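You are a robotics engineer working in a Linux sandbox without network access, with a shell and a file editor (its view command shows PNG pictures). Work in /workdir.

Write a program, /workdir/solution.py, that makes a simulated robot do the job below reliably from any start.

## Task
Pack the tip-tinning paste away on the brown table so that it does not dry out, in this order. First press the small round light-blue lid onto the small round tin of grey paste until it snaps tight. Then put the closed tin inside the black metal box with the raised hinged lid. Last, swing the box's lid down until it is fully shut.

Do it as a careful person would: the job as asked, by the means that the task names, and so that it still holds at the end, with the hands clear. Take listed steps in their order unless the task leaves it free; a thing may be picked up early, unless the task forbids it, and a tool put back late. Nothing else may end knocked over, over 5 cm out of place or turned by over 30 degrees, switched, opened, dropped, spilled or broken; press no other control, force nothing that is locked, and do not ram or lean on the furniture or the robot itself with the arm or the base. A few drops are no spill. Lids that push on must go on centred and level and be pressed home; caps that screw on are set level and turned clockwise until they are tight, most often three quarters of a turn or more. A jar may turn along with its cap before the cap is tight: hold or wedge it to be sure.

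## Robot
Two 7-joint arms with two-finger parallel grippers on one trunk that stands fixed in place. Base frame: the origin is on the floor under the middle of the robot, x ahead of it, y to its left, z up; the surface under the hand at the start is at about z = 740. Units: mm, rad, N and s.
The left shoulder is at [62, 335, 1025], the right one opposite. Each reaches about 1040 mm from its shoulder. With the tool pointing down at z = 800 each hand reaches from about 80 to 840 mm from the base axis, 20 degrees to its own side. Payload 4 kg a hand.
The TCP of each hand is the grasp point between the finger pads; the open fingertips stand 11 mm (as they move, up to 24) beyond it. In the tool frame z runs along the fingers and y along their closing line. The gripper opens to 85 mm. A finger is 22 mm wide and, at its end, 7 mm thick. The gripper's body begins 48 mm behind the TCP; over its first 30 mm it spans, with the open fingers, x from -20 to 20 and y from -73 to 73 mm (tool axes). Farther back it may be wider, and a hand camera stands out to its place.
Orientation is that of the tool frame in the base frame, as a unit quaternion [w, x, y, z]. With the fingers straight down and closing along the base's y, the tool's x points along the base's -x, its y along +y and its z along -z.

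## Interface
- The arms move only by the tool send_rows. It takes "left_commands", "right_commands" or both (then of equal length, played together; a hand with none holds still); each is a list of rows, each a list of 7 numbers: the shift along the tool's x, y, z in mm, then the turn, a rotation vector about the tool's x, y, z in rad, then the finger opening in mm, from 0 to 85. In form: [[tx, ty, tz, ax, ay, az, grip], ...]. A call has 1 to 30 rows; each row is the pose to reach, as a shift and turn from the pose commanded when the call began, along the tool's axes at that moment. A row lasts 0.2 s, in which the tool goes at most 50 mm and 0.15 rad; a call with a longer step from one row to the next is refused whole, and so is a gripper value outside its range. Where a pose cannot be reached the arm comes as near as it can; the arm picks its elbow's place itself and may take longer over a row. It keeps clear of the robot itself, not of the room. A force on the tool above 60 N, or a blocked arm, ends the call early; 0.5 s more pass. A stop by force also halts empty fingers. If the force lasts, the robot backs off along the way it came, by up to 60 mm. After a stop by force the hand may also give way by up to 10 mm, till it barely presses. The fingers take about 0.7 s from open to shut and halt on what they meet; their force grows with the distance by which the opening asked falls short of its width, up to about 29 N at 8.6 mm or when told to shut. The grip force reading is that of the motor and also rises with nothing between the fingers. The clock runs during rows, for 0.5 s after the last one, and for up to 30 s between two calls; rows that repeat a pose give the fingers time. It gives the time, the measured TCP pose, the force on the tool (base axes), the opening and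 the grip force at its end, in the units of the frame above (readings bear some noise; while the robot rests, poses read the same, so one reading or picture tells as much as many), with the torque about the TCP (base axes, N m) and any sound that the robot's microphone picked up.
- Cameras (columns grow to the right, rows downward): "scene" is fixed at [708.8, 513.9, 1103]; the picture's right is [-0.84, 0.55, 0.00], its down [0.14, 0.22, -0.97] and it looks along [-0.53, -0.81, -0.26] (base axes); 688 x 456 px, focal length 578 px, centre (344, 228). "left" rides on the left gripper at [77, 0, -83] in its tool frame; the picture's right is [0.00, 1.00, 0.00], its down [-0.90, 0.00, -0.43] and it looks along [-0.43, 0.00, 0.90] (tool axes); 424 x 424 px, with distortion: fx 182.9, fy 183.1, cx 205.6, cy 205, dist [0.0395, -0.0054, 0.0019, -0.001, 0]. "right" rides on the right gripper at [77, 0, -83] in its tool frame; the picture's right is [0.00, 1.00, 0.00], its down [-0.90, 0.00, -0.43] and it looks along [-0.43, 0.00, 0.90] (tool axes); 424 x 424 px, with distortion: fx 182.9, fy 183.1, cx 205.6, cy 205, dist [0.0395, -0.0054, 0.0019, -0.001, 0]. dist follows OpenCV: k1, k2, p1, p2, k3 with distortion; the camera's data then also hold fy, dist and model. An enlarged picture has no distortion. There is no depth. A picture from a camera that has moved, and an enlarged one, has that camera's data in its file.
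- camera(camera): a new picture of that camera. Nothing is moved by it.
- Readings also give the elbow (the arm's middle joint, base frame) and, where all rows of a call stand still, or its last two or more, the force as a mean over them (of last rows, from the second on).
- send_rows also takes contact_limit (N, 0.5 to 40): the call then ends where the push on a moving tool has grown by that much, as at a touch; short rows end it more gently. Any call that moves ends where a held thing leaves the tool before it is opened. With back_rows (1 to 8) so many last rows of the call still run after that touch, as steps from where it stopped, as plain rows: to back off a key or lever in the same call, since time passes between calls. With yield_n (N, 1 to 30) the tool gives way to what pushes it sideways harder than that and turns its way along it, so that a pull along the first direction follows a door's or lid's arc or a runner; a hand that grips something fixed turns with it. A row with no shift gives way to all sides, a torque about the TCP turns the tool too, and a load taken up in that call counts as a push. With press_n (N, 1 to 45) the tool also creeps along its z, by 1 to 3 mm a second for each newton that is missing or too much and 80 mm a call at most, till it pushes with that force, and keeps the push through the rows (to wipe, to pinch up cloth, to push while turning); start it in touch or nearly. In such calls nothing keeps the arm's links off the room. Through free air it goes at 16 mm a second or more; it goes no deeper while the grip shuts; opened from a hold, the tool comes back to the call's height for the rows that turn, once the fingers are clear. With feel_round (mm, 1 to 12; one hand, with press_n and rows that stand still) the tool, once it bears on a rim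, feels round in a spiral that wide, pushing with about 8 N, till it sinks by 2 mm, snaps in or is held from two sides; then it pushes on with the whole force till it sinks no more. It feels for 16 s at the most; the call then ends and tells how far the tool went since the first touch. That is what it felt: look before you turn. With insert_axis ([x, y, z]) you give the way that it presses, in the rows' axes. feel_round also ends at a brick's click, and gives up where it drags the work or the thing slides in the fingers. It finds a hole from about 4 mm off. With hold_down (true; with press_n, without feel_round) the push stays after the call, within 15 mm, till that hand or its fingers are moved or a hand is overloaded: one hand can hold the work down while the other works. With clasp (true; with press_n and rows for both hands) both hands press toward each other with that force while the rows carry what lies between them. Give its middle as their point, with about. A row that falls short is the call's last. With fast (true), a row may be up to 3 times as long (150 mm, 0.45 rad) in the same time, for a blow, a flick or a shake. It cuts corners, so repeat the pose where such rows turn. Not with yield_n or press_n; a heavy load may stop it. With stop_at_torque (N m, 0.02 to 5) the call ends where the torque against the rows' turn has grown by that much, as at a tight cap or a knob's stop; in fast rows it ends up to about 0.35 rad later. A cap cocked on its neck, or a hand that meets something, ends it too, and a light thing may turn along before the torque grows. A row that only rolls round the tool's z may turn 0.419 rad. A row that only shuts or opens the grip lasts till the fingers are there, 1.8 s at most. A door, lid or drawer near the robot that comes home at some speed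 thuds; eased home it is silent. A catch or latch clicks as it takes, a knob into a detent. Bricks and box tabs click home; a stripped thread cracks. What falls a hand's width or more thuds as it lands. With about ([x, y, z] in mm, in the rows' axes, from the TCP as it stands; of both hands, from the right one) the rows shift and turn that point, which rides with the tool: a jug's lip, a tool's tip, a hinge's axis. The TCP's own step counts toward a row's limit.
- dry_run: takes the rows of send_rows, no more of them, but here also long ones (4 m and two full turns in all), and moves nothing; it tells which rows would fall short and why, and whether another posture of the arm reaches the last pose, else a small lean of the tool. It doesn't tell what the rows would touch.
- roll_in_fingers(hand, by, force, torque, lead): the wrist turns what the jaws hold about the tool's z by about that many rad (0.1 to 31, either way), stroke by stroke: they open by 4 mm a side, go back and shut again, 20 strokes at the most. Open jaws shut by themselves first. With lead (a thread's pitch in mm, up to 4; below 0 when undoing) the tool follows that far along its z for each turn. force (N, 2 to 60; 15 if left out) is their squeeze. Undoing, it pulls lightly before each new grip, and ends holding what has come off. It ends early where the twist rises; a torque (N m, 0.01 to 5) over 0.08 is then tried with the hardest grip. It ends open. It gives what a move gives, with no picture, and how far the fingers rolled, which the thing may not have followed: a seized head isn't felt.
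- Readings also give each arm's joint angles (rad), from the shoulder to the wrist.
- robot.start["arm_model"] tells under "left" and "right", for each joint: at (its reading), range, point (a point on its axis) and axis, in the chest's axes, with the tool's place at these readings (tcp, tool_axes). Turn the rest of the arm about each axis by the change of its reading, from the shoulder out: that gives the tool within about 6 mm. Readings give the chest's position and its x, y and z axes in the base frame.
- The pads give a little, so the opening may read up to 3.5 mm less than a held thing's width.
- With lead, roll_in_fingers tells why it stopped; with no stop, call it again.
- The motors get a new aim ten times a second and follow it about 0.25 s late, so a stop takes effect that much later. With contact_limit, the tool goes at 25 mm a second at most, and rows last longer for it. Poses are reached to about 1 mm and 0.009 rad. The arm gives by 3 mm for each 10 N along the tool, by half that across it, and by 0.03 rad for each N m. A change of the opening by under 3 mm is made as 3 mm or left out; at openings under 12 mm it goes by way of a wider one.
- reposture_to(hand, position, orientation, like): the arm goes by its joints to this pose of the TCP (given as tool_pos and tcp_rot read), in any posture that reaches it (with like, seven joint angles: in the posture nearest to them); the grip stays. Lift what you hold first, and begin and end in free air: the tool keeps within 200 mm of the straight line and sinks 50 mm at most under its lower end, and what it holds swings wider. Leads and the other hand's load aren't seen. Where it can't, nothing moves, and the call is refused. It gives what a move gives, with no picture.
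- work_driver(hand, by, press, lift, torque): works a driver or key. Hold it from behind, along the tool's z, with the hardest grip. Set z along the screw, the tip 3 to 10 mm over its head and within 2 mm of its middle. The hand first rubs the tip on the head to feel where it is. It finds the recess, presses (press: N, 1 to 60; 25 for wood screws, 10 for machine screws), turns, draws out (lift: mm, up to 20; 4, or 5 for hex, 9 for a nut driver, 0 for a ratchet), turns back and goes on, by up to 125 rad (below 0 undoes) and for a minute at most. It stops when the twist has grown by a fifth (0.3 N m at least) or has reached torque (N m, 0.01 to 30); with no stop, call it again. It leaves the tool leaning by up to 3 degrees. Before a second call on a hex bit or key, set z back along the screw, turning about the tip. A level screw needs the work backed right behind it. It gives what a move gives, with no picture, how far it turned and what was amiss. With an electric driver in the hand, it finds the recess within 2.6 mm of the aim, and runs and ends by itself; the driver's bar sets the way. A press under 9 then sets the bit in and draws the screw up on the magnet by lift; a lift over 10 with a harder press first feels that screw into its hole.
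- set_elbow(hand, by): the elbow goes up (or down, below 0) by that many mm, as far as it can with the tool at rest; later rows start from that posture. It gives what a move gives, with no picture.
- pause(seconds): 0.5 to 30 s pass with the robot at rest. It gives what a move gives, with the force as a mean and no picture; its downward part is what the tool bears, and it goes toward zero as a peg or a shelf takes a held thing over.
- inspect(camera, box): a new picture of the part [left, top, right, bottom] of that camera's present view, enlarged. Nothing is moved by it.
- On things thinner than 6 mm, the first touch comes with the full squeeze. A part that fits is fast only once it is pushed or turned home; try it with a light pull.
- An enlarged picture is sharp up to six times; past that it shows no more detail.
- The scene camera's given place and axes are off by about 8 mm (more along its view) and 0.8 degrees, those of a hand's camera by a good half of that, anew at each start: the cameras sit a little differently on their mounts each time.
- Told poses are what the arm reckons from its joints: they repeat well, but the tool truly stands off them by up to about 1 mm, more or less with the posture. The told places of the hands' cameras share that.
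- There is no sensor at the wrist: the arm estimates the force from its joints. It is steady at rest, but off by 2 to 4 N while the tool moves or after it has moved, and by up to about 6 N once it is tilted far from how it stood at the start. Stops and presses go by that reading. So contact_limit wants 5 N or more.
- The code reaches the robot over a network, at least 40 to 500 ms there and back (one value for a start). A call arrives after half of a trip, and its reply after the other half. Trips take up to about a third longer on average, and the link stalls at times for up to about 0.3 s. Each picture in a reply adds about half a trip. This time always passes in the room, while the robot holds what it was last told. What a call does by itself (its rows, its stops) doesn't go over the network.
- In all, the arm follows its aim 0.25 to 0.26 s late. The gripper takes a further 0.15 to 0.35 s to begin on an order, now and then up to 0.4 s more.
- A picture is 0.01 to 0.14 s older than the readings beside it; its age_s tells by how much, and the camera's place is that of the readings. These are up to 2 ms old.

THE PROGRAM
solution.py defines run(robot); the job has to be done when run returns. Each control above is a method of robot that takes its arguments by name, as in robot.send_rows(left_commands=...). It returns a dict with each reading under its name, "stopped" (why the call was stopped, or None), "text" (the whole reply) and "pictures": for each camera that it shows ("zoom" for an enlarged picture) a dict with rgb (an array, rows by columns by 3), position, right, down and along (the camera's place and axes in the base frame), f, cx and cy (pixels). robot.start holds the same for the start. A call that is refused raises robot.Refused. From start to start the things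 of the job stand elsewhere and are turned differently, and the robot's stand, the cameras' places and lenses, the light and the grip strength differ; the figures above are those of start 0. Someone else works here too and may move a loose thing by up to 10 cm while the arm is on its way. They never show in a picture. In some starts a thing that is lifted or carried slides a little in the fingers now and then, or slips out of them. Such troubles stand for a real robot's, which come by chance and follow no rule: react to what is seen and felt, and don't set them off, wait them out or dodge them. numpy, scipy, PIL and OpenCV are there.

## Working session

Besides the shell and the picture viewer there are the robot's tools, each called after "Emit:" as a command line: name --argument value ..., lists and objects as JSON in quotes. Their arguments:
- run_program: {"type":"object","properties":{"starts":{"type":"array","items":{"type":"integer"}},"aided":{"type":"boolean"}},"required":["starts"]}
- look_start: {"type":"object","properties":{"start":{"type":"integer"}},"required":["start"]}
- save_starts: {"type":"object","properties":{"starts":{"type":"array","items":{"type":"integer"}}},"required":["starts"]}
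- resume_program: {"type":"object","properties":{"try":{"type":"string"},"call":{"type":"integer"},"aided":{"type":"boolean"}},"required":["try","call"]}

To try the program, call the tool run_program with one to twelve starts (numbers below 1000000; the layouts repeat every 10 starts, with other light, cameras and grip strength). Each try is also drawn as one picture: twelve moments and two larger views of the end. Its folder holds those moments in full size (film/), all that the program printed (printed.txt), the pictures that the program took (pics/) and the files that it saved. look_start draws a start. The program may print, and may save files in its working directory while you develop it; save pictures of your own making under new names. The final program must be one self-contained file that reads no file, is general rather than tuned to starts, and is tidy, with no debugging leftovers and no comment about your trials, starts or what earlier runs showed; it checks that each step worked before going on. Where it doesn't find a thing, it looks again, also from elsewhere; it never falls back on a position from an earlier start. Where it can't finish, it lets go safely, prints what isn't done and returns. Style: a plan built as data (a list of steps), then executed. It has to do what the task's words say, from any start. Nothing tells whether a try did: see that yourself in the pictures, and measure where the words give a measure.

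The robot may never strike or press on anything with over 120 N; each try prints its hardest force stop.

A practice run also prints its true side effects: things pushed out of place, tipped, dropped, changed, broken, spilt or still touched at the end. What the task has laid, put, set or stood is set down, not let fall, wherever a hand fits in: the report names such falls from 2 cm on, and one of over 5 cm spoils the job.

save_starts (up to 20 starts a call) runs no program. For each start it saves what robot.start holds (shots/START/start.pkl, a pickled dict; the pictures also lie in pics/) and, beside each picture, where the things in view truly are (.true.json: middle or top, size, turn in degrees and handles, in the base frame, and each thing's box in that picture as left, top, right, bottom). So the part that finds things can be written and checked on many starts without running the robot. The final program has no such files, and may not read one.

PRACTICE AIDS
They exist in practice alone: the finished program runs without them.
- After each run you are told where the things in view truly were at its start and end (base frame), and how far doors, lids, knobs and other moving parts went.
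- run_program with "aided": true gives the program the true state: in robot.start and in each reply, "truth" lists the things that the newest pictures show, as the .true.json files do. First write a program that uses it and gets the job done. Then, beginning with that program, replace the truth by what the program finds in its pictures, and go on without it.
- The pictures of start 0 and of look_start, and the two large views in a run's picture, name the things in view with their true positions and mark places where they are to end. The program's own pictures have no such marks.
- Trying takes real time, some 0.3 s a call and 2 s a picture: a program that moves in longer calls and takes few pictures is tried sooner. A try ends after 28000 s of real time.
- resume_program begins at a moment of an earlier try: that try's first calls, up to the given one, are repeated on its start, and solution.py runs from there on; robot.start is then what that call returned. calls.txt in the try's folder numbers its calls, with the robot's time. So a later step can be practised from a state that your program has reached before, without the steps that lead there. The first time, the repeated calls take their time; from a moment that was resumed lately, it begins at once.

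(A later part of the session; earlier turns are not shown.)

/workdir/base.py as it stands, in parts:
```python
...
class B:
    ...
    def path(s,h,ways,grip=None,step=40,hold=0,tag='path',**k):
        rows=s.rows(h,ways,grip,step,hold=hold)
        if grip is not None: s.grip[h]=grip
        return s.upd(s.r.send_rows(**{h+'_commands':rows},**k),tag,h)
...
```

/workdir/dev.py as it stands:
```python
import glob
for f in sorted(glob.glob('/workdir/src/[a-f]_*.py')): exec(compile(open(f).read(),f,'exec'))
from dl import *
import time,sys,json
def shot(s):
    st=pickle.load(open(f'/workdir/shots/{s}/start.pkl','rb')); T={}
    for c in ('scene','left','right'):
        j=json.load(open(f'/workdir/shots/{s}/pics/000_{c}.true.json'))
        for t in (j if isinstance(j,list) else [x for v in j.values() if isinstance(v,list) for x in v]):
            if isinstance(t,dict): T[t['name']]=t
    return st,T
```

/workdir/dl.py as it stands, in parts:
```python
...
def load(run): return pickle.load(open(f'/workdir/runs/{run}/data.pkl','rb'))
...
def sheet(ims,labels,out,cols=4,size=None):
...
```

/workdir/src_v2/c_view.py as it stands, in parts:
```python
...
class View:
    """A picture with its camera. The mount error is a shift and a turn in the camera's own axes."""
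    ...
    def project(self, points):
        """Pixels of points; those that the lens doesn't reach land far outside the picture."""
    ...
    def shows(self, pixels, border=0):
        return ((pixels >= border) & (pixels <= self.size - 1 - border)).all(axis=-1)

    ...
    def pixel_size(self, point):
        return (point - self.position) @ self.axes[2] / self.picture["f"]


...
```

Emit:
run_program --starts '[100,101,102,103,104,105,106,107,109]'

```text
start 100: the program ran to its end; ended at 231 s after 192 calls; force stops 0; side effects: none; picture: runs/013_start100/film.png
truly, at the start (base frame, mm): tip tinner tin middle [404.0, 49.0, 745.0], turned -148.0 degrees; stencil tin middle [481.0, -155.0, 761.0], turned -68.0 degrees; stencil tin lid middle [537.0, -132.0, 831.0], turned to 100.0 degrees (shut 0.0, open 110.0); tip tinner lid middle [480.0, 50.0, 743.0], turned -90.0 degrees; cotton swab middle [688.0, 179.0, 742.0], turned -138.0 degrees; cotton swab middle [726.0, 118.0, 742.0], turned -96.0 degrees; cross precision screwdriver middle [771.0, -10.0, 746.0], turned -6.0 degrees; cotton swab middle [762.0, 150.0, 742.0], turned -66.0 degrees; flat precision screwdriver middle [756.0, -56.0, 746.0], turned 14.0 degrees; phone mainboard middle [635.0, -416.0, 746.0], turned -89.0 degrees; toothbrush middle [830.0, 150.0, 748.0], turned -82.0 degrees; board tray middle [665.0, -415.0, 747.0], turned -88.0 degrees; mobile phone middle [760.0, 320.0, 746.0], turned -78.0 degrees; microfibre cloth middle [703.0, -202.0, 743.0], its own corners [[605.0, -109.0, 743.0], [609.0, -295.0, 743.0], [795.0, -292.0, 743.0], [791.0, -107.0, 743.0]], 100% lying open; phone mainboard middle [700.0, -414.0, 746.0], turned -86.0 degrees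; higher capacity phone battery middle [638.0, 420.0, 742.0], turned -121.0 degrees
truly, at the end (base frame, mm): stencil tin middle [481.0, -155.0, 761.0], turned -68.0 degrees; stencil tin lid middle [481.0, -155.0, 783.0], turned to -0.0 degrees (shut 0.0, open 110.0); tip tinner lid middle [485.0, -156.0, 754.0], turned -138.0 degrees; microfibre cloth middle [703.0, -202.0, 743.0], its own corners [[605.0, -109.0, 743.0], [609.0, -295.0, 743.0], [795.0, -292.0, 743.0], [791.0, -107.0, 743.0]], 100% lying open; flat precision screwdriver middle [756.0, -56.0, 746.0], turned 14.0 degrees; phone mainboard middle [635.0, -416.0, 746.0], turned -89.0 degrees; board tray middle [665.0, -415.0, 747.0], turned -88.0 degrees; cross precision screwdriver middle [771.0, -10.0, 746.0], turned -6.0 degrees; cotton swab middle [726.0, 118.0, 742.0], turned -96.0 degrees
truly, parts that move: stencil tin lid turns from 0 (shut) to 110 (open) degrees: 100 at the start, -0 to 100 on the way, -0 at the end
FAULTS [('seat_lid', 'drop_on_tin', (0, 0), 0)]
setback: the hand has lost its hold
setback: the lid has to be laid flat and taken anew
done: the lid pressed onto the tin
done: the closed tin put into the box
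done: the box shut

start 101: the program ran to its end; ended at 260 s after 206 calls; force stops 0; side effects: none; picture: runs/013_start101/film.png
truly, at the start (base frame, mm): tip tinner tin middle [413.0, -179.0, 745.0], turned 61.0 degrees; stencil tin middle [460.0, -21.0, 761.0], turned -132.0 degrees; stencil tin lid middle [505.0, -61.0, 831.0], turned to 100.0 degrees (shut 0.0, open 110.0); tip tinner lid middle [480.0, 100.0, 743.0], turned -90.0 degrees; microfibre cloth middle [703.0, -152.0, 743.0], its own corners [[605.0, -59.0, 743.0], [609.0, -245.0, 743.0], [795.0, -242.0, 743.0], [791.0, -56.0, 743.0]], 100% lying open; cotton swab middle [688.0, 230.0, 742.0], turned -138.0 degrees; phone mainboard middle [635.0, -366.0, 746.0], turned -89.0 degrees
truly, at the end (base frame, mm): stencil tin middle [460.0, -21.0, 761.0], turned -132.0 degrees; stencil tin lid middle [460.0, -21.0, 783.0], turned to -0.0 degrees (shut 0.0, open 110.0); tip tinner lid middle [462.0, -18.0, 754.0], turned -20.0 degrees; flat precision screwdriver middle [756.0, -6.0, 746.0], turned 14.0 degrees; microfibre cloth middle [703.0, -152.0, 743.0], its own corners [[605.0, -59.0, 743.0], [609.0, -245.0, 743.0], [795.0, -242.0, 743.0], [791.0, -56.0, 743.0]], 100% lying open; cross precision screwdriver middle [771.0, 40.0, 746.0], turned -6.0 degrees; cotton swab middle [726.0, 168.0, 742.0], turned -96.0 degrees; cotton swab middle [688.0, 230.0, 742.0], turned -138.0 degrees; cotton swab middle [761.0, 200.0, 742.0], turned -66.0 degrees
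truly, parts that move: stencil tin lid turns from 0 (shut) to 110 (open) degrees: 100 at the start, -0 to 100 on the way, -0 at the end
FAULTS [('seat_lid', 'drop_on_tin', (9, 0), 0)]
setback: the hand has lost its hold
setback: the lid has to be laid flat and taken anew
done: the lid pressed onto the tin
done: the closed tin put into the box
done: the box shut

start 102: the program ran to its end; ended at 222 s after 203 calls; force stops 0; side effects: none; picture: runs/013_start102/film.png
truly, at the start (base frame, mm): tip tinner tin middle [341.0, 73.0, 745.0], turned -79.0 degrees; stencil tin middle [373.0, -258.0, 761.0], turned 138.0 degrees; stencil tin lid middle [332.0, -303.0, 831.0], turned to 100.0 degrees (shut 0.0, open 110.0); tip tinner lid middle [480.0, 100.0, 743.0], turned -90.0 degrees
truly, at the end (base frame, mm): stencil tin middle [373.0, -258.0, 761.0], turned 138.0 degrees; stencil tin lid middle [373.0, -258.0, 783.0], turned to -0.0 degrees (shut 0.0, open 110.0); tip tinner lid middle [371.0, -261.0, 754.0], turned -34.0 degrees; phone mainboard middle [635.0, -366.0, 746.0], turned -89.0 degrees; board tray middle [665.0, -365.0, 747.0], turned -88.0 degrees; microfibre cloth middle [703.0, -152.0, 743.0], its own corners [[605.0, -59.0, 743.0], [609.0, -245.0, 743.0], [795.0, -242.0, 743.0], [791.0, -57.0, 743.0]], 100% lying open; phone mainboard middle [700.0, -364.0, 746.0], turned -86.0 degrees
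truly, parts that move: stencil tin lid turns from 0 (shut) to 110 (open) degrees: 100 at the start, -0 to 100 on the way, -0 at the end
FAULTS [('seat_lid', 'drop_on_tin', (0, 20), 0)]
setback: the hand has lost its hold
setback: the lid has to be laid flat and taken anew
done: the lid pressed onto the tin
done: the closed tin put into the box
done: the box shut

start 103: the program ran to its end; ended at 145 s after 131 calls; force stops 0; side effects: none; picture: runs/013_start103/film.png
truly, at the start (base frame, mm): tip tinner tin middle [413.0, 98.0, 745.0], turned -115.0 degrees; stencil tin middle [513.0, 25.0, 761.0], turned -172.0 degrees; stencil tin lid middle [521.0, -35.0, 831.0], turned to 100.0 degrees (shut 0.0, open 110.0); cotton swab middle [688.0, 280.0, 742.0], turned -138.0 degrees; tip tinner lid middle [480.0, 150.0, 743.0], turned -90.0 degrees; higher capacity phone battery middle [638.0, 520.0, 742.0], turned -121.0 degrees; cotton swab middle [726.0, 218.0, 742.0], turned -96.0 degrees; mobile phone middle [760.0, 420.0, 746.0], turned -78.0 degrees; cotton swab middle [761.0, 250.0, 742.0], turned -66.0 degrees; lower capacity phone battery middle [750.0, 540.0, 742.0], turned -86.0 degrees; phone mainboard middle [635.0, -316.0, 746.0], turned -89.0 degrees; microfibre cloth middle [703.0, -102.0, 743.0], its own corners [[605.0, -9.0, 743.0], [609.0, -195.0, 743.0], [795.0, -192.0, 743.0], [791.0, -6.0, 743.0]], 100% lying open; board tray middle [665.0, -315.0, 747.0], turned -88.0 degrees; toothbrush middle [830.0, 250.0, 748.0], turned -82.0 degrees
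truly, at the end (base frame, mm): stencil tin middle [513.0, 25.0, 761.0], turned -172.0 degrees; stencil tin lid middle [513.0, 26.0, 783.0], turned to -0.0 degrees (shut 0.0, open 110.0); tip tinner lid middle [513.0, 21.0, 754.0], turned -110.0 degrees; flat precision screwdriver middle [756.0, 44.0, 746.0], turned 14.0 degrees; cross precision screwdriver middle [771.0, 90.0, 746.0], turned -6.0 degrees; microfibre cloth middle [703.0, -102.0, 743.0], its own corners [[605.0, -9.0, 743.0], [609.0, -195.0, 743.0], [795.0, -192.0, 743.0], [791.0, -6.0, 743.0]], 100% lying open; cotton swab middle [726.0, 218.0, 742.0], turned -96.0 degrees; cotton swab middle [688.0, 280.0, 742.0], turned -138.0 degrees; cotton swab middle [761.0, 250.0, 742.0], turned -66.0 degrees; toothbrush middle [830.0, 250.0, 748.0], turned -82.0 degrees; phone mainboard middle [635.0, -316.0, 746.0], turned -89.0 degrees; board tray middle [665.0, -315.0, 747.0], turned -88.0 degrees; steel parts dish middle [915.0, 45.0, 749.0], turned -90.0 degrees
truly, parts that move: stencil tin lid turns from 0 (shut) to 110 (open) degrees: 100 at the start, -0 to 100 on the way, -0 at the end
FAULTS [('snap_lid', 'drop'), ('set_tin_into_box', 'drop_box', (0, 0))]
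setback: the hand has lost its hold
done: the lid pressed onto the tin
done: the closed tin put into the box
done: the box shut

start 104: the program ran to its end; ended at 224 s after 219 calls; force stops 0; side effects: none; picture: runs/013_start104/film.png
truly, at the start (base frame, mm): tip tinner tin middle [527.0, 0.0, 745.0], turned -115.0 degrees; stencil tin middle [512.0, -300.0, 761.0], turned -138.0 degrees; stencil tin lid middle [553.0, -345.0, 831.0], turned to 100.0 degrees (shut 0.0, open 110.0); tip tinner lid middle [530.0, 150.0, 743.0], turned -90.0 degrees; phone mainboard middle [685.0, -316.0, 746.0], turned -89.0 degrees; board tray middle [715.0, -315.0, 747.0], turned -88.0 degrees; cleaner lid middle [809.0, -590.0, 856.0], turned to -0.0 degrees (shut 0.0, open 105.0); phone mainboard middle [750.0, -314.0, 746.0], turned -86.0 degrees
truly, at the end (base frame, mm): stencil tin middle [512.0, -300.0, 761.0], turned -138.0 degrees; stencil tin lid middle [512.0, -300.0, 783.0], turned to -0.0 degrees (shut 0.0, open 110.0); tip tinner lid middle [513.0, -303.0, 754.0], turned -31.0 degrees; phone mainboard middle [685.0, -316.0, 746.0], turned -89.0 degrees; board tray middle [715.0, -315.0, 747.0], turned -88.0 degrees; phone mainboard middle [750.0, -314.0, 746.0], turned -86.0 degrees; microfibre cloth middle [753.0, -102.0, 743.0], its own corners [[655.0, -9.0, 743.0], [659.0, -195.0, 743.0], [845.0, -192.0, 743.0], [841.0, -6.0, 743.0]], 100% lying open
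truly, parts that move: stencil tin lid turns from 0 (shut) to 110 (open) degrees: 100 at the start, -0 to 100 on the way, -0 at the end; cleaner lid turns from 0 (shut) to 105 (open) degrees: -0 at the start, -0 to -0 on the way, -0 at the end
FAULTS [('snap_lid', 'noslip'), ('set_tin_into_box', 'drop_box', (50, 0))]
setback: the lid doesn't snap
setback: the lid has to be laid flat and taken anew
done: the lid pressed onto the tin
done: the closed tin put into the box
done: the box shut

start 105: the program ran to its end; ended at 1613 s after 1249 calls; force stops 0; side effects: none; picture: runs/013_start105/film.png
truly, at the start (base frame, mm): tip tinner tin middle [483.0, -93.0, 745.0], turned 175.0 degrees; stencil tin middle [393.0, -284.0, 761.0], turned 154.0 degrees; stencil tin lid middle [366.0, -338.0, 831.0], turned to 100.0 degrees (shut 0.0, open 110.0); phone mainboard middle [635.0, -416.0, 746.0], turned -89.0 degrees; board tray middle [665.0, -415.0, 747.0], turned -88.0 degrees; tip tinner lid middle [480.0, 50.0, 743.0], turned -90.0 degrees; phone mainboard middle [700.0, -414.0, 746.0], turned -86.0 degrees; flat precision screwdriver middle [756.0, -56.0, 746.0], turned 14.0 degrees; cross precision screwdriver middle [771.0, -10.0, 746.0], turned -6.0 degrees; cotton swab middle [726.0, 118.0, 742.0], turned -96.0 degrees; cotton swab middle [688.0, 179.0, 742.0], turned -138.0 degrees; microfibre cloth middle [703.0, -202.0, 743.0], its own corners [[605.0, -109.0, 743.0], [609.0, -295.0, 743.0], [795.0, -292.0, 743.0], [791.0, -107.0, 743.0]], 100% lying open; cleaner lid middle [759.0, -690.0, 856.0], turned to -0.0 degrees (shut 0.0, open 105.0)
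truly, at the end (base frame, mm): stencil tin middle [393.0, -284.0, 761.0], turned 154.0 degrees; stencil tin lid middle [366.0, -338.0, 831.0], turned to 100.0 degrees (shut 0.0, open 110.0); cotton swab middle [688.0, 179.0, 742.0], turned -138.0 degrees; cotton swab middle [726.0, 118.0, 742.0], turned -96.0 degrees; cotton swab middle [762.0, 150.0, 742.0], turned -66.0 degrees; higher capacity phone battery middle [638.0, 420.0, 742.0], turned -121.0 degrees; mobile phone middle [760.0, 320.0, 746.0], turned -78.0 degrees; tip tinner lid middle [404.0, -251.0, 762.0], turned -80.0 degrees; toothbrush middle [830.0, 150.0, 748.0], turned -82.0 degrees; cross precision screwdriver middle [771.0, -10.0, 746.0], turned -6.0 degrees; lower capacity phone battery middle [750.0, 440.0, 742.0], turned -86.0 degrees; flat precision screwdriver middle [756.0, -56.0, 746.0], turned 14.0 degrees
truly, parts that move: stencil tin lid turns from 0 (shut) to 110 (open) degrees: 100 at the start, 100 to 100 on the way, 100 at the end; cleaner lid turns from 0 (shut) to 105 (open) degrees: -0 at the start, -0 to -0 on the way, -0 at the end; cleaner start button slides from 0 (shut) to 2 (open) mm: -0 at the start, -0 to -0 on the way, -0 at the end
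FAULTS [('bring_lid_to_tin', 'shift', 'tin', (60, 50)), ('set_tin_into_box', 'drop_box', (38, 10))]
setback: the hand has lost its hold
setback: not found: the lid
setback: not found: the lid
setback: not found: the lid
setback: the lid is not where it was
setback: the lid is not where it was
setback: not found: the lid
setback: not found: the lid
setback: not found: the lid
setback: not found: the lid
setback: not found: the lid
setback: the lid is not where it was
setback: not found: the lid
setback: not found: the lid
setback: not found: the lid
setback: not found: the lid
setback: not found: the lid
setback: not found: the lid
setback: not found: the lid
setback: not found: the lid
done: the lid pressed onto the tin
NOT done: the closed tin put into the box
NOT done: the box shut

start 106: the program ran to its end; ended at 167 s after 141 calls; force stops 0; side effects: none; picture: runs/013_start106/film.png
truly, at the start (base frame, mm): tip tinner tin middle [335.0, -66.0, 745.0], turned -53.0 degrees; stencil tin middle [379.0, -241.0, 761.0], turned -125.0 degrees; stencil tin lid middle [428.0, -276.0, 831.0], turned to 100.0 degrees (shut 0.0, open 110.0); phone mainboard middle [635.0, -416.0, 746.0], turned -89.0 degrees; tip tinner lid middle [480.0, 50.0, 743.0], turned -90.0 degrees; board tray middle [665.0, -415.0, 747.0], turned -88.0 degrees; phone mainboard middle [700.0, -414.0, 746.0], turned -86.0 degrees; cross precision screwdriver middle [771.0, -10.0, 746.0], turned -6.0 degrees; cotton swab middle [726.0, 118.0, 742.0], turned -96.0 degrees; flat precision screwdriver middle [756.0, -56.0, 746.0], turned 14.0 degrees; cotton swab middle [688.0, 180.0, 742.0], turned -138.0 degrees; cotton swab middle [761.0, 150.0, 742.0], turned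 -66.0 degrees; cleaner lid middle [759.0, -690.0, 856.0], turned to -0.0 degrees (shut 0.0, open 105.0)
truly, at the end (base frame, mm): stencil tin middle [379.0, -241.0, 761.0], turned -125.0 degrees; stencil tin lid middle [379.0, -241.0, 783.0], turned to -0.0 degrees (shut 0.0, open 110.0); tip tinner lid middle [383.0, -244.0, 754.0], turned -141.0 degrees; phone mainboard middle [635.0, -416.0, 746.0], turned -89.0 degrees; microfibre cloth middle [703.0, -202.0, 743.0], its own corners [[605.0, -109.0, 743.0], [609.0, -295.0, 743.0], [795.0, -292.0, 743.0], [791.0, -106.0, 743.0]], 100% lying open; board tray middle [665.0, -415.0, 747.0], turned -88.0 degrees; phone mainboard middle [700.0, -414.0, 746.0], turned -86.0 degrees
truly, parts that move: stencil tin lid turns from 0 (shut) to 110 (open) degrees: 100 at the start, -0 to 100 on the way, -0 at the end; cleaner lid turns from 0 (shut) to 105 (open) degrees: -0 at the start, -0 to -0 on the way, -0 at the end
FAULTS [('pick_up_lid', 'shift', 'lid', (50, -70)), ('swing_flap', 'half_swing', 4)]
setback: the lid is not where it was
setback: forced half swing
done: the lid pressed onto the tin
done: the closed tin put into the box
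done: the box shut

start 107: the program ran to its end; ended at 353 s after 308 calls; force stops 0; side effects: none; picture: runs/013_start107/film.png
truly, at the start (base frame, mm): tip tinner tin middle [437.0, -51.0, 745.0], turned 144.0 degrees; stencil tin middle [517.0, -276.0, 761.0], turned 177.0 degrees; stencil tin lid middle [514.0, -336.0, 831.0], turned to 100.0 degrees (shut 0.0, open 110.0); tip tinner lid middle [530.0, 100.0, 743.0], turned -90.0 degrees; phone mainboard middle [685.0, -366.0, 746.0], turned -89.0 degrees; board tray middle [715.0, -365.0, 747.0], turned -88.0 degrees; flat precision screwdriver middle [806.0, -6.0, 746.0], turned 14.0 degrees; cotton swab middle [776.0, 168.0, 742.0], turned -96.0 degrees; cross precision screwdriver middle [821.0, 40.0, 746.0], turned -6.0 degrees; phone mainboard middle [750.0, -364.0, 746.0], turned -86.0 degrees
truly, at the end (base frame, mm): stencil tin middle [517.0, -276.0, 761.0], turned 177.0 degrees; stencil tin lid middle [517.0, -276.0, 783.0], turned to -0.0 degrees (shut 0.0, open 110.0); tip tinner lid middle [513.0, -279.0, 754.0], turned -88.0 degrees; phone mainboard middle [685.0, -366.0, 746.0], turned -89.0 degrees; board tray middle [715.0, -365.0, 747.0], turned -88.0 degrees; microfibre cloth middle [753.0, -152.0, 743.0], its own corners [[655.0, -59.0, 743.0], [659.0, -245.0, 743.0], [845.0, -242.0, 743.0], [841.0, -56.0, 743.0]], 100% lying open; phone mainboard middle [750.0, -364.0, 746.0], turned -86.0 degrees; flat precision screwdriver middle [806.0, -6.0, 746.0], turned 14.0 degrees; cross precision screwdriver middle [821.0, 40.0, 746.0], turned -6.0 degrees
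truly, parts that move: stencil tin lid turns from 0 (shut) to 110 (open) degrees: 100 at the start, -0 to 100 on the way, -0 at the end; cleaner lid turns from 0 (shut) to 105 (open) degrees: -0 at the start, -0 to -0 on the way, -0 at the end
FAULTS [('make_room_at_tin', 'draw', 'tin'), ('pick_up_tin', 'draw', 'lid'), ('swing_flap', 'half_swing', 9)]
setback: forced half swing
setback: the fingers have missed the box's lid
setback: the fingers have missed the box's lid
setback: the box is out of sight
setback: the box is out of sight
setback: the fingers have missed the box's lid
setback: the fingers have missed the box's lid
setback: the box is out of sight
done: the lid pressed onto the tin
done: the closed tin put into the box
done: the box shut

start 109: the program ran to its end; ended at 228 s after 160 calls; force stops 0; side effects: none; picture: runs/013_start109/film.png
truly, at the start (base frame, mm): tip tinner tin middle [302.0, -200.0, 745.0], turned 169.0 degrees; stencil tin middle [420.0, -299.0, 761.0], turned -120.0 degrees; stencil tin lid middle [472.0, -329.0, 831.0], turned to 100.0 degrees (shut 0.0, open 110.0); tip tinner lid middle [430.0, 50.0, 743.0], turned -90.0 degrees; flat precision screwdriver middle [706.0, -56.0, 746.0], turned 14.0 degrees; microfibre cloth middle [653.0, -202.0, 743.0], its own corners [[555.0, -109.0, 743.0], [559.0, -295.0, 743.0], [745.0, -292.0, 743.0], [741.0, -106.0, 743.0]], 100% lying open; phone mainboard middle [585.0, -416.0, 746.0], turned -89.0 degrees; cross precision screwdriver middle [721.0, -10.0, 746.0], turned -6.0 degrees; board tray middle [615.0, -415.0, 747.0], turned -88.0 degrees; cleaner lid middle [709.0, -690.0, 856.0], turned to -0.0 degrees (shut 0.0, open 105.0); phone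 mainboard middle [650.0, -414.0, 746.0], turned -86.0 degrees; cotton swab middle [638.0, 180.0, 742.0], turned -138.0 degrees; ultrasonic cleaner middle [710.0, -690.0, 796.0], turned -90.0 degrees; cotton swab middle [711.0, 150.0, 742.0], turned -66.0 degrees; cleaner start button middle [643.0, -751.0, 780.0], slid to -0.0 (shut 0.0, open 2.0)
truly, at the end (base frame, mm): stencil tin middle [420.0, -299.0, 761.0], turned -120.0 degrees; stencil tin lid middle [420.0, -299.0, 783.0], turned to -0.0 degrees (shut 0.0, open 110.0); tip tinner lid middle [420.0, -302.0, 754.0], turned -140.0 degrees; phone mainboard middle [585.0, -416.0, 746.0], turned -89.0 degrees; board tray middle [615.0, -415.0, 747.0], turned -88.0 degrees; microfibre cloth middle [653.0, -202.0, 743.0], its own corners [[555.0, -109.0, 743.0], [559.0, -295.0, 743.0], [745.0, -292.0, 743.0], [741.0, -106.0, 743.0]], 100% lying open; phone mainboard middle [650.0, -414.0, 746.0], turned -86.0 degrees; flat precision screwdriver middle [706.0, -56.0, 746.0], turned 14.0 degrees
truly, parts that move: stencil tin lid turns from 0 (shut) to 110 (open) degrees: 100 at the start, -0 to 100 on the way, -0 at the end; cleaner lid turns from 0 (shut) to 105 (open) degrees: -0 at the start, -0 to -0 on the way, -0 at the end; cleaner start button slides from 0 (shut) to 2 (open) mm: -0 at the start, -0 to -0 on the way, -0 at the end
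FAULTS [('find_closed_tin', 'stuck'), ('set_tin_into_box', 'handover')]
setback: forced hand-over
done: the lid pressed onto the tin
done: the closed tin put into the box
done: the box shut
```

```bash
cd /workdir; python3 ana.py 013 | cut -c1-200 | awk '!/not found/ || !s++'; sed -n '/FAULT (.swing/,$p' runs/013_start107/log.txt | cut -c1-165 | head -90
```

```text
013_start100 seat [8.2] snap 22 latch 808.3@9 merit 0.29 seen (1.0, 'lid') none 0 0 room 6.6 ely 0
      !! pick_up_lid Trouble('the lid has to be laid flat and taken anew') []
013_start101 seat [8.4] snap 17 latch 811.7@t merit 0.32 seen (0.92, 'lid') none 0 0 room 7.8 ely 0
      !! pick_up_lid Trouble('the lid has to be laid flat and taken anew') []
013_start102 seat [7.9] snap 28 latch 808.7@13 merit 0.24 seen (1.0, 'lid') none 0 0 room 8.9 ely 0
      !! pick_up_lid Trouble('the lid has to be laid flat and taken anew') []
013_start103 seat [8.0] snap 22 latch 808.6@9 merit 0.47 seen (0.93, 'lid') none 0 0 room 7.4 ely 0
013_start104 seat [9.6, 8.1, 8.2] snap 22 latch 810.4@t merit 0.33 seen (0.97, 'tin') none 0 0 room 8.3 ely 397
      !! snap_lid Trouble("the lid doesn't snap") []
      !! pick_up_lid Trouble('the lid has to be laid flat and taken anew') []
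013_start105 seat [7.9] snap 28 latch  merit 0.21 seen (1.0, 'lid') none 4 0 room 8.1 ely 409
      !! find_closed_tin Trouble('not found: the lid') ['survey']
      !! pick_up_tin Trouble('the lid is not where it was') ['pick_up', 'reach_for_lid', 'measure']
      !! pick_up_tin Trouble('the lid is not where it was') ['pick_up', 'reach_for_lid', 'measure']
      !! check_tin_in_box Trouble('the lid is not where it was') ['measure']
013_start106 seat [8.2] snap 22 latch 808.9@t merit 0.16 seen (1.0, 'lid') none 1 0 room 8.5 ely 0
      !! pick_up_lid Trouble('the lid is not where it was') ['pick_up', 'reach_for_lid', 'check_camera', 'measure']
      !! swing_flap Trouble('forced half swing') ['_go2']
013_start107 seat [8.0] snap 28 latch 809.3@t merit -0.25 seen (0.9, 'tin') none 0 0 room 8.8 ely 0
      !! swing_flap Trouble('forced half swing') ['_go2']
      !! latch_flap Trouble("the fingers have missed the box's lid") []
      !! latch_flap Trouble("the fingers have missed the box's lid") []
      !! swing_flap Trouble('the box is out of sight') ['watch_box']
      !! swing_flap Trouble('the box is out of sight') ['watch_box']
      !! latch_flap Trouble("the fingers have missed the box's lid") []
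      !! latch_flap Trouble("the fingers have missed the box's lid") []
      !! swing_flap Trouble('the box is out of sight') ['watch_box']
013_start109 seat [8.2] snap 22 latch 808.9@t merit 0.4 seen (0.97, 'tin') none 0 0 room 8.1 ely 403
FAULT ('swing_flap', 'half_swing', 9)
== swing_flap
locate_box -> True Box(516.1,-278.5,87.1,101.9) doubt 1.9 merits [0.84, 0.84, 0.52, 0.52, 0.49] 
  r t=186.1 n=1  p=[512.8, -279.1, 932.3] yaw=55 Fz=0.9 w=0.0 g=17.1   
choose [511.14, -378.49, 887.65, 1.48] room inf
  r t=187.7 n=5  p=[511.0, -379.4, 932.0] yaw=85 Fz=1.0 w=0.0 g=17.2   
locate_box -> True Box(517.4,-276.4,87.2,101.3) doubt 1.9 merits [0.77, 0.77, 0.76, -0.14, -0.88] 
  r t=191.1 n=5 {'contact_limit': 10} p=[510.7, -378.5, 887.0] yaw=85 Fz=1.2 w=0.0 g=17.9   
locate_box -> True Box(517.6,-276.2,87.3,101.2) doubt 1.9 merits [0.72, 0.72, 0.72, -0.09, -0.18] 
  r t=194.8 n=10  p=[514.8, -305.6, 884.3] yaw=85 Fz=0.8 w=0.0 g=17.1   
!! swing_flap Trouble('forced half swing') ['_go2']
  r t=195.9 n=2  p=[514.7, -305.5, 932.8] yaw=85 Fz=-0.2 w=0.0 g=17.3   
== swing_flap
locate_box -> True Box(517.8,-275.2,88.6,-3.0) doubt 2.2 merits [0.69, 0.66, 0.65, 0.62, 0.16] 
choose [518.24, -254.77, 834.81, 1.57] room inf
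  r t=198.6 n=3  p=[518.9, -255.0, 932.7] yaw=90 Fz=-0.3 w=0.0 g=17.3   
locate_box -> True Box(516.5,-279.7,88.7,-3.0) doubt 2.2 merits [0.69, 0.69, 0.67, 0.67, 0.66] 
  r t=204.3 n=10 {'contact_limit': 10} p=[518.4, -254.4, 835.2] yaw=90 Fz=1.2 w=0.0 g=17.4   
locate_box -> True Box(517.7,-280.4,88.7,-3.9) doubt 1.9 merits [0.68, 0.68, 0.65, 0.65, -1.08] 
  r t=206.3 n=2  p=[517.9, -252.4, 821.0] yaw=90 Fz=1.5 w=0.0 g=17.7   
== latch_flap
locate_box -> True Box(517.9,-280.1,88.7,-4.4) doubt 1.9 merits [0.65, 0.64, 0.56, 0.55, 0.34] 
  r t=208.4 n=1 {'contact_limit': 10} p=[518.9, -250.3, 821.3] yaw=90 Fz=1.0 w=0.0 g=17.9   
  r t=210.6 n=8 {'contact_limit': 6} p=[518.2, -249.8, 805.0] yaw=90 Fz=1.0 w=0.0 g=17.5   
!! latch_flap Trouble("the fingers have missed the box's lid") []
  r t=212.0 n=4  p=[518.4, -250.5, 932.9] yaw=90 Fz=0.5 w=0.0 g=16.9   
== swing_flap
locate_box -> True Box(516.8,-280.7,88.3,-3.4) doubt 1.9 merits [0.75, 0.72, 0.69, 0.67, 0.43] 
choose [517.39, -260.35, 834.81, 1.57] room inf
  r t=214.3 n=2  p=[517.6, -260.1, 932.2] yaw=90 Fz=0.1 w=0.0 g=17.4   
locate_box -> True Box(516.3,-280.6,88.7,-3.8) doubt 1.9 merits [0.64, 0.64, 0.62, 0.62, 0.62] 
  r t=219.8 n=10 {'contact_limit': 10} p=[517.2, -260.1, 834.0] yaw=90 Fz=1.8 w=0.0 g=17.8   
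locate_box -> True Box(517.7,-280.3,88.4,-5.1) doubt 1.9 merits [0.66, 0.65, 0.63, 0.63, 0.63] 
  r t=221.8 n=2  p=[517.8, -257.7, 820.6] yaw=90 Fz=1.9 w=0.0 g=17.4   
== latch_flap
locate_box -> True Box(518.0,-280.0,88.4,-5.1) doubt 1.9 merits [0.67, 0.67, 0.56, 0.54, 0.36] 
  r t=224.2 n=1 {'contact_limit': 10} p=[518.8, -250.1, 820.0] yaw=90 Fz=1.1 w=0.0 g=17.7   
  r t=226.4 n=8 {'contact_limit': 6} p=[518.9, -250.3, 805.4] yaw=90 Fz=0.8 w=0.0 g=17.5   
!! latch_flap Trouble("the fingers have missed the box's lid") []
  r t=227.9 n=4  p=[519.0, -250.5, 932.8] yaw=90 Fz=0.2 w=0.0 g=17.4   
== swing_flap
  r t=229.5 n=1  p=[519.0, -250.5, 932.6] yaw=90 Fz=0.0 w=85.3 g=0.0   
  r t=234.0 n=20  p=[536.2, -208.2, 1004.7] yaw=-51 Fz=-0.2 w=85.3 g=0.1   
  r t=235.4 n=4  p=[540.0, -200.0, 1020.2] yaw=-80 Fz=-0.9 w=85.3 g=0.0   
locate_box -> True Box(518.2,-277.5,88.2,-4.6) doubt 1.9 merits [0.81, 0.8, 0.78, 0.78, 0.3] 
  r t=238.7 n=1  p=[540.0, -200.2, 1019.9] yaw=-80 Fz=-0.9 w=0.0 g=19.5   
choose [518.82, -257.09, 834.81, -1.57] room inf
  r t=240.1 n=4  p=[518.6, -257.7, 932.3] yaw=-90 Fz=1.0 w=0.0 g=19.3   
locate_box -> True Box(517.8,-277.0,88.0,-4.5) doubt 1.9 merits [0.66, 0.66, 0.65, 0.62, 0.62] 
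  r t=245.8 n=10 {'contact_limit': 10} p=[518.4, -257.1, 833.9] yaw=-90 Fz=1.2 w=0.0 g=19.2   
locate_box -> False Box(517.8,-277.0,88.0,-4.5) doubt 1.9 merits [-0.25, -0.27, -0.3, -0.31, -0.31] 
!! swing_flap Trouble('the box is out of sight') ['watch_box']
  r t=251.4 n=3  p=[518.2, -257.2, 933.3] yaw=-90 Fz=0.3 w=0.0 g=19.6   
== swing_flap
locate_box -> True Box(517.6,-277.1,88.0,-4.5) doubt 1.9 merits [0.81, 0.68, 0.63, 0.23, 0.22] 
choose [518.36, -256.66, 834.81, -1.57] room inf
  r t=253.7 n=2  p=[518.3, -257.2, 932.8] yaw=-90 Fz=0.3 w=0.0 g=19.4   
locate_box -> True Box(518.3,-277.2,87.9,-4.6) doubt 1.9 merits [0.64, 0.64, 0.63, 0.63, 0.6] 
  r t=259.2 n=10 {'contact_limit': 10} p=[518.1, -256.7, 834.4] yaw=-90 Fz=1.5 w=0.0 g=19.2   
locate_box -> False Box(518.3,-277.2,87.9,-4.6) doubt 1.9 merits [-0.17, -0.19, -0.2, -0.2, -0.21] 
!! swing_flap Trouble('the box is out of sight') ['watch_box']
  r t=265.6 n=3  p=[518.5, -256.9, 933.2] yaw=-90 Fz=1.1 w=0.0 g=19.1   
== swing_flap
  r t=267.6 n=1  p=[518.6, -256.8, 932.8] yaw=-90 Fz=0.7 w=85.3 g=0.0   
  r t=272.2 n=20  p=[467.7, -200.9, 1017.9] yaw=48 Fz=-0.2 w=85.3 g=0.0   
  r t=275.6 n=14  p=[430.4, -159.9, 1080.4] yaw=149 Fz=0.6 w=85.3 g=0.0   
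locate_box -> True Box(518.3,-277.2,87.9,-4.6) doubt 1.9 merits [0.8, 0.8, 0.68, 0.34, 0.21] 
  r t=279.1 n=1  p=[430.5, -159.8, 1080.2] yaw=149 Fz=0.7 w=0.0 g=19.3   
choose [518.99, -256.82, 834.81, 1.57] room inf
  r t=281.5 n=9  p=[520.1, -256.6, 931.9] yaw=90 Fz=-0.2 w=0.0 g=19.3   
locate_box -> True Box(517.0,-279.9,88.4,-4.5) doubt 1.9 merits [0.73, 0.73, 0.73, 0.71, -0.93] 
  r t=287.1 n=10 {'contact_limit': 10} p=[518.8, -257.0, 834.8] yaw=90 Fz=1.1 w=0.0 g=19.1   
locate_box -> True Box(517.8,-280.2,88.2,-5.6) doubt 1.9 merits [0.67, 0.65, 0.65, 0.65, -1.18] 
  r t=289.2 n=2  p=[518.3, -254.5, 820.9] yaw=90 Fz=1.9 w=0.0 g=19.3   
== latch_flap
locate_box -> True Box(517.8,-280.3,88.2,-5.2) doubt 1.9 merits [0.65, 0.64, 0.58, 0.56, 0.52] 
  r t=291.4 n=1 {'contact_limit': 10} p=[518.9, -250.5, 820.3] yaw=90 Fz=0.4 w=0.0 g=19.3   
  r t=293.5 n=8 {'contact_limit': 6} p=[519.2, -250.9, 805.4] yaw=90 Fz=2.1 w=0.0 g=19.0   
!! latch_flap Trouble("the fingers have missed the box's lid") []
  r t=295.1 n=4  p=[518.8, -250.8, 933.0] yaw=90 Fz=-0.1 w=0.0 g=19.8   
== swing_flap
locate_box -> True Box(516.5,-280.8,88.2,-4.5) doubt 1.9 merits [0.68, 0.67, 0.65, 0.62, 0.57] 
choose [517.12, -260.39, 834.81, 1.57] room inf
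  r t=297.4 n=2  p=[516.6, -260.5, 932.6] yaw=90 Fz=0.6 w=0.0 g=19.3   
locate_box -> True Box(516.5,-280.5,88.4,-4.3) doubt 1.9 merits [0.68, 0.68, 0.67, 0.66, -1.19] 
  r t=303.0 n=10 {'contact_limit': 10} p=[517.3, -260.4, 834.2] yaw=90 Fz=1.7 w=0.0 g=19.7   
locate_box -> True Box(517.5,-279.9,88.2,-5.0) doubt 1.8 merits [0.71, 0.71, 0.71, 0.7, 0.68] 
  r t=305.1 n=2  p=[516.9, -258.3, 821.0] yaw=90 Fz=1.7 w=0.0 g=19.3   
== latch_flap
locate_box -> True Box(517.9,-280.2,88.1,-5.1) doubt 1.8 merits [0.65, 0.64, 0.57, 0.53, 0.47] 
```

```bash
cd /workdir && sed -n '/FAULT (.set_tin/,$p' runs/013_start105/log.txt | cut -c1-165 | head -45; grep -n "identify -> (lid" runs/013_start105/log.txt | cut -c1-140; grep -c . runs/013_start105/calls.txt; sed -n 125,150p runs/013_start105/calls.txt | cut -c1-150
```

```text
FAULT ('set_tin_into_box', 'drop_box', (38, 10))
choose [386.77, -290.6, 767.47, 0.52] room 8.880
  r t=127.4 n=11  p=[426.4, -208.9, 811.6] yaw=30 Fz=-1.5 w=35.7 g=37.5   
watch_hold -> ([0.4, -1.22, 11.35], 0.010) hang 24.8
locate_box -> True Box(389.2,-285.2,63.6,100.8) doubt 2.4 merits [0.37, 0.37, 0.37, 0.37, 0.32] 
  r t=132.4 n=5  p=[386.2, -289.8, 812.4] yaw=30 Fz=-2.0 w=35.7 g=37.7   
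watch_hold -> ([-0.1, 0.14, 11.42], 0.012) hang 24.8
locate_box -> True Box(389.9,-286.7,63.3,101.0) doubt 1.8 merits [0.58, 0.58, 0.57, 0.57, 0.53] 
  r t=136.8 n=3  p=[397.7, -247.6, 812.2] yaw=30 Fz=-2.5 w=35.7 g=37.5   
  r t=138.6 n=1  p=[398.0, -247.9, 812.2] yaw=30 Fz=-3.0 w=40.5 g=0.1   
  r t=140.1 n=1  p=[398.0, -247.9, 812.2] yaw=30 Fz=-2.9 w=20.4 g=0.0   
  r t=141.8 n=1  p=[398.0, -247.9, 812.2] yaw=30 Fz=-2.9 w=46.5 g=0.2   
  r t=143.4 n=3  p=[397.9, -248.5, 931.5] yaw=30 Fz=-1.2 w=46.5 g=0.1   
== find_closed_tin
locate_box -> True Box(388.7,-288.6,63.5,104.7) doubt 1.8 merits [0.79, 0.78, 0.78, 0.78, 0.78] 
identify -> (None, None) [298.0, -174.0, 747.73]
identify -> (None, None) [626.0, -284.0, 747.73]
identify -> (None, None) [714.0, -60.0, 747.73]
identify -> (None, None) [620.0, -404.0, 747.73]
identify -> (None, None) [354.0, -524.0, 747.73]
identify -> (None, None) [614.0, -376.0, 747.73]
identify -> (None, None) [676.0, -362.0, 747.73]
identify -> (None, None) [676.0, -382.0, 747.73]
identify -> (None, None) [704.0, 200.0, 747.73]
  r t=153.9 n=1  p=[398.0, -248.5, 931.3] yaw=30 Fz=-1.2 w=85.2 g=0.1   
  r t=158.2 n=17  p=[430.7, -160.9, 1080.0] yaw=149 Fz=-2.7 w=85.2 g=0.0   
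identify -> (None, None) [716.0, -66.0, 747.73]
identify -> (None, None) [680.0, -400.0, 747.73]
identify -> (None, None) [764.0, 126.0, 747.73]
identify -> (None, None) [720.0, 86.0, 747.73]
identify -> (None, None) [674.0, -374.0, 747.73]
identify -> (None, None) [612.0, -400.0, 747.73]
identify -> (None, None) [726.0, 128.0, 747.73]
identify -> (None, None) [710.0, 190.0, 747.73]
identify -> (None, None) [754.0, 170.0, 747.73]
  r t=171.5 n=20  p=[376.2, -301.7, 1090.7] yaw=9 Fz=-2.0 w=85.2 g=0.1   
  r t=175.6 n=16  p=[329.9, -420.3, 1100.2] yaw=-109 Fz=-1.6 w=85.2 g=0.1   
  l t=178.2 n=8  p=[539.7, 199.5, 1019.4] yaw=80 Fz=-1.5 w=85.2 g=0.1   
identify -> (None, None) [406.0, -248.0, 747.73]
identify -> (None, None) [624.0, -134.0, 747.73]
identify -> (None, None) [710.0, 186.0, 747.73]
identify -> (None, None) [674.0, -374.0, 747.73]
identify -> (None, None) [720.0, 76.0, 747.73]
identify -> (None, None) [680.0, -404.0, 747.73]
identify -> (None, None) [726.0, 120.0, 747.73]
4:identify -> (lid, S([484.12, 54.03, 741.24] r13.5 seen 1.00 tilt 0.0)) [484.0, 52.0, 748.0]
66:identify -> (lid, S([483.45, -93.83, 753.19] r13.5 seen 1.00 tilt 0.0)) [484.0, -94.0, 747.23]
311:identify -> (lid, S([765.21, -543.27, 659.98] r13.5 seen 0.79 tilt 14.9)) [680.0, -388.0, 747.73]
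338:identify -> (lid, S([761.69, -536.25, 663.95] r13.5 seen 0.81 tilt 16.0)) [682.0, -390.0, 747.73]
648:identify -> (lid, S([400.96, -256.9, 769.56] r13.5 seen 0.79 tilt 18.1)) [406.0, -248.0, 747.73]
1249
125 166.3 s inspect
126 171.5 s send_rows
127 175.6 s send_rows
128 178.2 s send_rows
129 178.5 s camera
130 179.1 s camera
131 179.6 s camera
132 180.4 s inspect
133 181.1 s inspect
134 181.8 s inspect
135 182.5 s inspect
136 183.2 s inspect
137 183.9 s inspect
138 184.5 s inspect
139 185.2 s inspect
140 185.9 s inspect
141 188.6 s send_rows
142 192.1 s send_rows
143 192.4 s camera
144 192.9 s camera
145 193.5 s camera
146 194.3 s inspect
147 195.1 s inspect
148 195.7 s inspect
149 196.4 s inspect
150 197.1 s inspect
```

```bash
cd /workdir && tail -32 runs/013_start107/log.txt | cut -c1-165; ls runs/013_start107/pics | grep -E "png" | tail -75 | tr '\n' ' '; grep -n "19[0-9]\.[0-9] s\|20[0-9]\.[0-9] s\|21[0-2]\.[0-9] s" runs/013_start107/calls.txt | tr '\n' ';'
```

```text
locate_box -> True Box(517.9,-280.2,88.1,-5.1) doubt 1.8 merits [0.65, 0.64, 0.57, 0.53, 0.47] 
  r t=307.5 n=1 {'contact_limit': 10} p=[519.1, -250.4, 821.2] yaw=90 Fz=0.1 w=0.0 g=19.8   
  r t=309.6 n=8 {'contact_limit': 6} p=[519.3, -250.2, 805.4] yaw=90 Fz=1.8 w=0.0 g=19.1   
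!! latch_flap Trouble("the fingers have missed the box's lid") []
  r t=311.1 n=4  p=[518.8, -250.5, 933.5] yaw=90 Fz=-0.6 w=0.0 g=19.3   
== swing_flap
  r t=312.9 n=1  p=[518.7, -250.4, 932.2] yaw=90 Fz=0.6 w=85.3 g=0.1   
  r t=317.5 n=20  p=[536.0, -209.1, 1004.6] yaw=-51 Fz=0.5 w=85.3 g=0.1   
  r t=318.9 n=4  p=[539.1, -200.7, 1020.1] yaw=-80 Fz=0.1 w=85.3 g=0.1   
locate_box -> True Box(518.1,-277.3,87.8,-5.1) doubt 1.8 merits [0.76, 0.72, 0.7, 0.68, 0.25] 
  r t=322.3 n=1  p=[539.0, -200.8, 1020.2] yaw=-80 Fz=0.1 w=0.0 g=19.5   
choose [518.88, -256.88, 834.81, -1.57] room inf
  r t=323.6 n=4  p=[518.9, -256.8, 932.3] yaw=-90 Fz=1.7 w=0.0 g=20.1   
locate_box -> True Box(517.5,-277.0,87.9,-4.7) doubt 1.8 merits [0.62, 0.61, 0.61, 0.61, 0.61] 
  r t=329.1 n=10 {'contact_limit': 10} p=[518.8, -256.4, 834.7] yaw=-90 Fz=1.5 w=0.0 g=19.4   
locate_box -> False Box(517.5,-277.0,87.9,-4.7) doubt 1.8 merits [-0.15, -0.16, -0.16, -0.17, -0.17] 
!! swing_flap Trouble('the box is out of sight') ['watch_box']
  r t=334.8 n=3  p=[518.7, -256.8, 932.8] yaw=-90 Fz=0.6 w=0.0 g=19.7   
== swing_flap
locate_box -> True Box(516.5,-276.5,87.6,65.3) doubt 2.2 merits [0.78, 0.62, 0.62, 0.24, 0.21] 
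choose [514.59, -323.18, 891.58, -1.57] room inf
  r t=337.3 n=3  p=[514.5, -322.5, 932.2] yaw=-90 Fz=0.3 w=0.0 g=19.6   
locate_box -> True Box(516.9,-273.8,87.6,65.4) doubt 2.2 merits [0.16, 0.16, 0.16, 0.15, -0.16] 
  r t=340.4 n=5 {'contact_limit': 10} p=[514.7, -323.0, 891.0] yaw=-90 Fz=1.0 w=0.0 g=19.3   
locate_box -> True Box(516.6,-273.2,87.4,65.4) doubt 2.1 merits [0.74, 0.74, 0.73, 0.73, 0.72] 
  r t=344.8 n=14  p=[517.2, -254.1, 820.4] yaw=-90 Fz=2.1 w=0.0 g=19.0   
== latch_flap
locate_box -> True Box(516.8,-274.6,87.3,3.6) doubt 1.8 merits [0.84, 0.84, 0.84, 0.84, 0.21] 
  r t=347.1 n=1 {'contact_limit': 10} p=[517.9, -244.6, 820.3] yaw=-90 Fz=0.7 w=0.0 g=19.0   
  r t=349.5 n=8 {'contact_limit': 6} p=[518.7, -244.6, 809.3] yaw=-90 Fz=2.3 w=0.0 g=14.0  click touch
  r t=351.2 n=6 {'press_n': 4} p=[518.9, -244.2, 809.2] yaw=-90 Fz=3.9 w=0.0 g=13.9  click 
  r t=352.8 n=4  p=[517.8, -245.1, 931.2] yaw=-90 Fz=0.5 w=0.0 g=19.9  click 
209_left.png 210_right.png 211_scene.png 213_left.png 214_right.png 215_scene.png 217_left.png 218_right.png 219_scene.png 221_left.png 222_right.png 223_scene.png 231_left.png 232_right.png 233_scene.png 236_left.png 237_right.png 238_scene.png 240_left.png 241_right.png 242_scene.png 244_left.png 245_right.png 246_scene.png 248_left.png 249_right.png 250_scene.png 252_left.png 253_right.png 254_scene.png 260_left.png 261_right.png 262_scene.png 265_left.png 266_right.png 267_scene.png 269_left.png 270_right.png 271_scene.png 273_left.png 274_right.png 275_scene.png 279_left.png 280_right.png 281_scene.png 283_left.png 284_right.png 285_scene.png 287_left.png 288_right.png 289_scene.png 291_left.png 292_right.png 293_scene.png 300_left.png 301_right.png 302_scene.png 305_left.png 306_right.png 307_scene.png 309_left.png 310_right.png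 311_scene.png 313_left.png 314_right.png 315_scene.png 317_left.png 318_right.png 319_scene.png 321_left.png 322_right.png 323_scene.png 325_left.png 326_right.png 327_scene.png 164:164 191.1 s send_rows;165:165 191.2 s camera;166:166 191.2 s camera;167:167 191.3 s camera;168:168 194.8 s send_rows;169:169 195.9 s send_rows;170:170 196.0 s camera;171:171 196.0 s camera;172:172 196.1 s camera;173:173 198.6 s send_rows;174:174 198.7 s camera;175:175 198.8 s camera;176:176 198.9 s camera;177:177 204.3 s send_rows;178:178 204.3 s camera;179:179 204.4 s camera;180:180 204.5 s camera;181:181 206.3 s send_rows;182:182 206.4 s camera;183:183 206.5 s camera;184:184 206.6 s camera;185:185 208.4 s send_rows;186:186 210.6 s send_rows;187:187 212.0 s send_rows;188:188 212.0 s camera;189:189 212.1 s camera;190:190 212.2 s camera;
```

View /workdir/runs/013_start107/film.png

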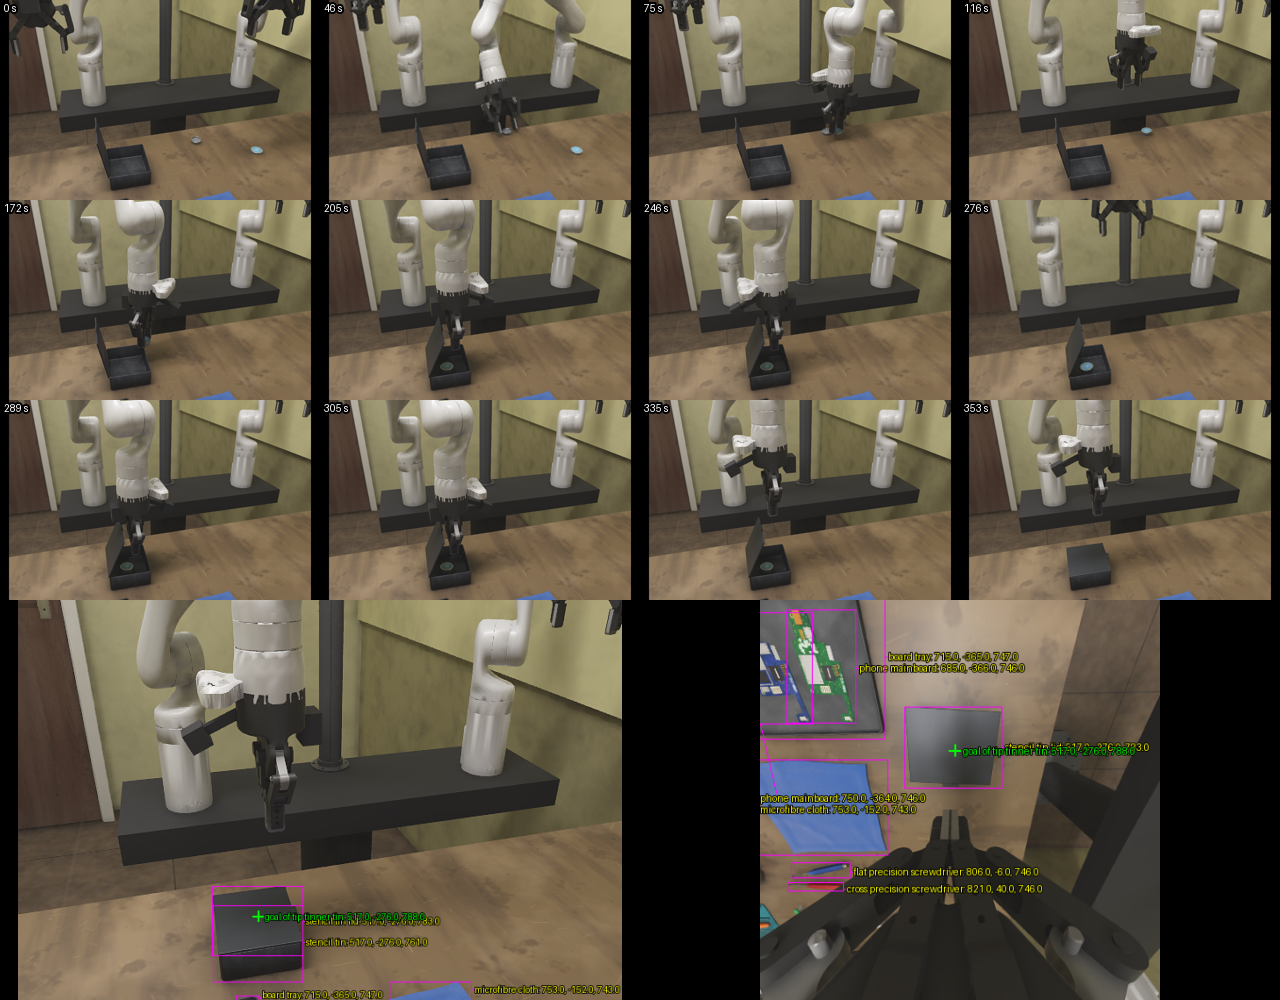

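```bash
cd /workdir && grep -n "14[3-4]\.[0-9] s" runs/013_start105/calls.txt; ls runs/013_start105/pics | grep png | sed -n 40,75p | tr '\n' ' '; cat > t2.py <<'E'
from zdev import *
import os
run='013_start105'; ims=[];labs=[]
for f in sorted(glob.glob(f'/workdir/runs/{run}/pics/*.json')):
    n=int(os.path.basename(f)[:3]) if os.path.basename(f)[3]=='_' else 9999
    if n<98 or n>215: continue
    p=json.load(open(f)); p['rgb']=np.array(Image.open(f[:-4]+'png').convert('RGB')); v=View(p)
    c=np.array([400.,-260,760]); u=v.project(c)
    if not v.shows(u,10): continue
    h=int(75/v.pixel_size(c)); im=Image.fromarray(p['rgb']).crop((u[0]-h,u[1]-h,u[0]+h,u[1]+h)).resize((300,300),Image.LANCZOS)
    ims.append(np.array(im));labs.append(os.path.basename(f))
sheet(ims[:16],labs,'a.png',4,300)
E
python3 t2.py
```

```text
99:99 143.4 s send_rows
100:100 143.7 s camera
101:101 144.3 s camera
102:102 144.8 s camera
882:882 1143.9 s send_rows
883:883 1144.3 s camera
884:884 1144.8 s camera
074_left.png 075_right.png 076_scene.png 077_zoom.png 081_zoom.png 082_left.png 083_right.png 084_scene.png 088_left.png 089_right.png 090_scene.png 091_zoom.png 096_zoom.png 098_zoom.png 1000_zoom.png 1001_zoom.png 1002_zoom.png 1003_zoom.png 1004_zoom.png 1005_zoom.png 1006_zoom.png 1007_zoom.png 1008_zoom.png 1013_left.png 1014_right.png 1015_scene.png 1016_zoom.png 1017_zoom.png 1018_zoom.png 1019_zoom.png 101_zoom.png 1020_zoom.png 1021_zoom.png 1022_zoom.png 1023_zoom.png 1024_zoom.png 
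```

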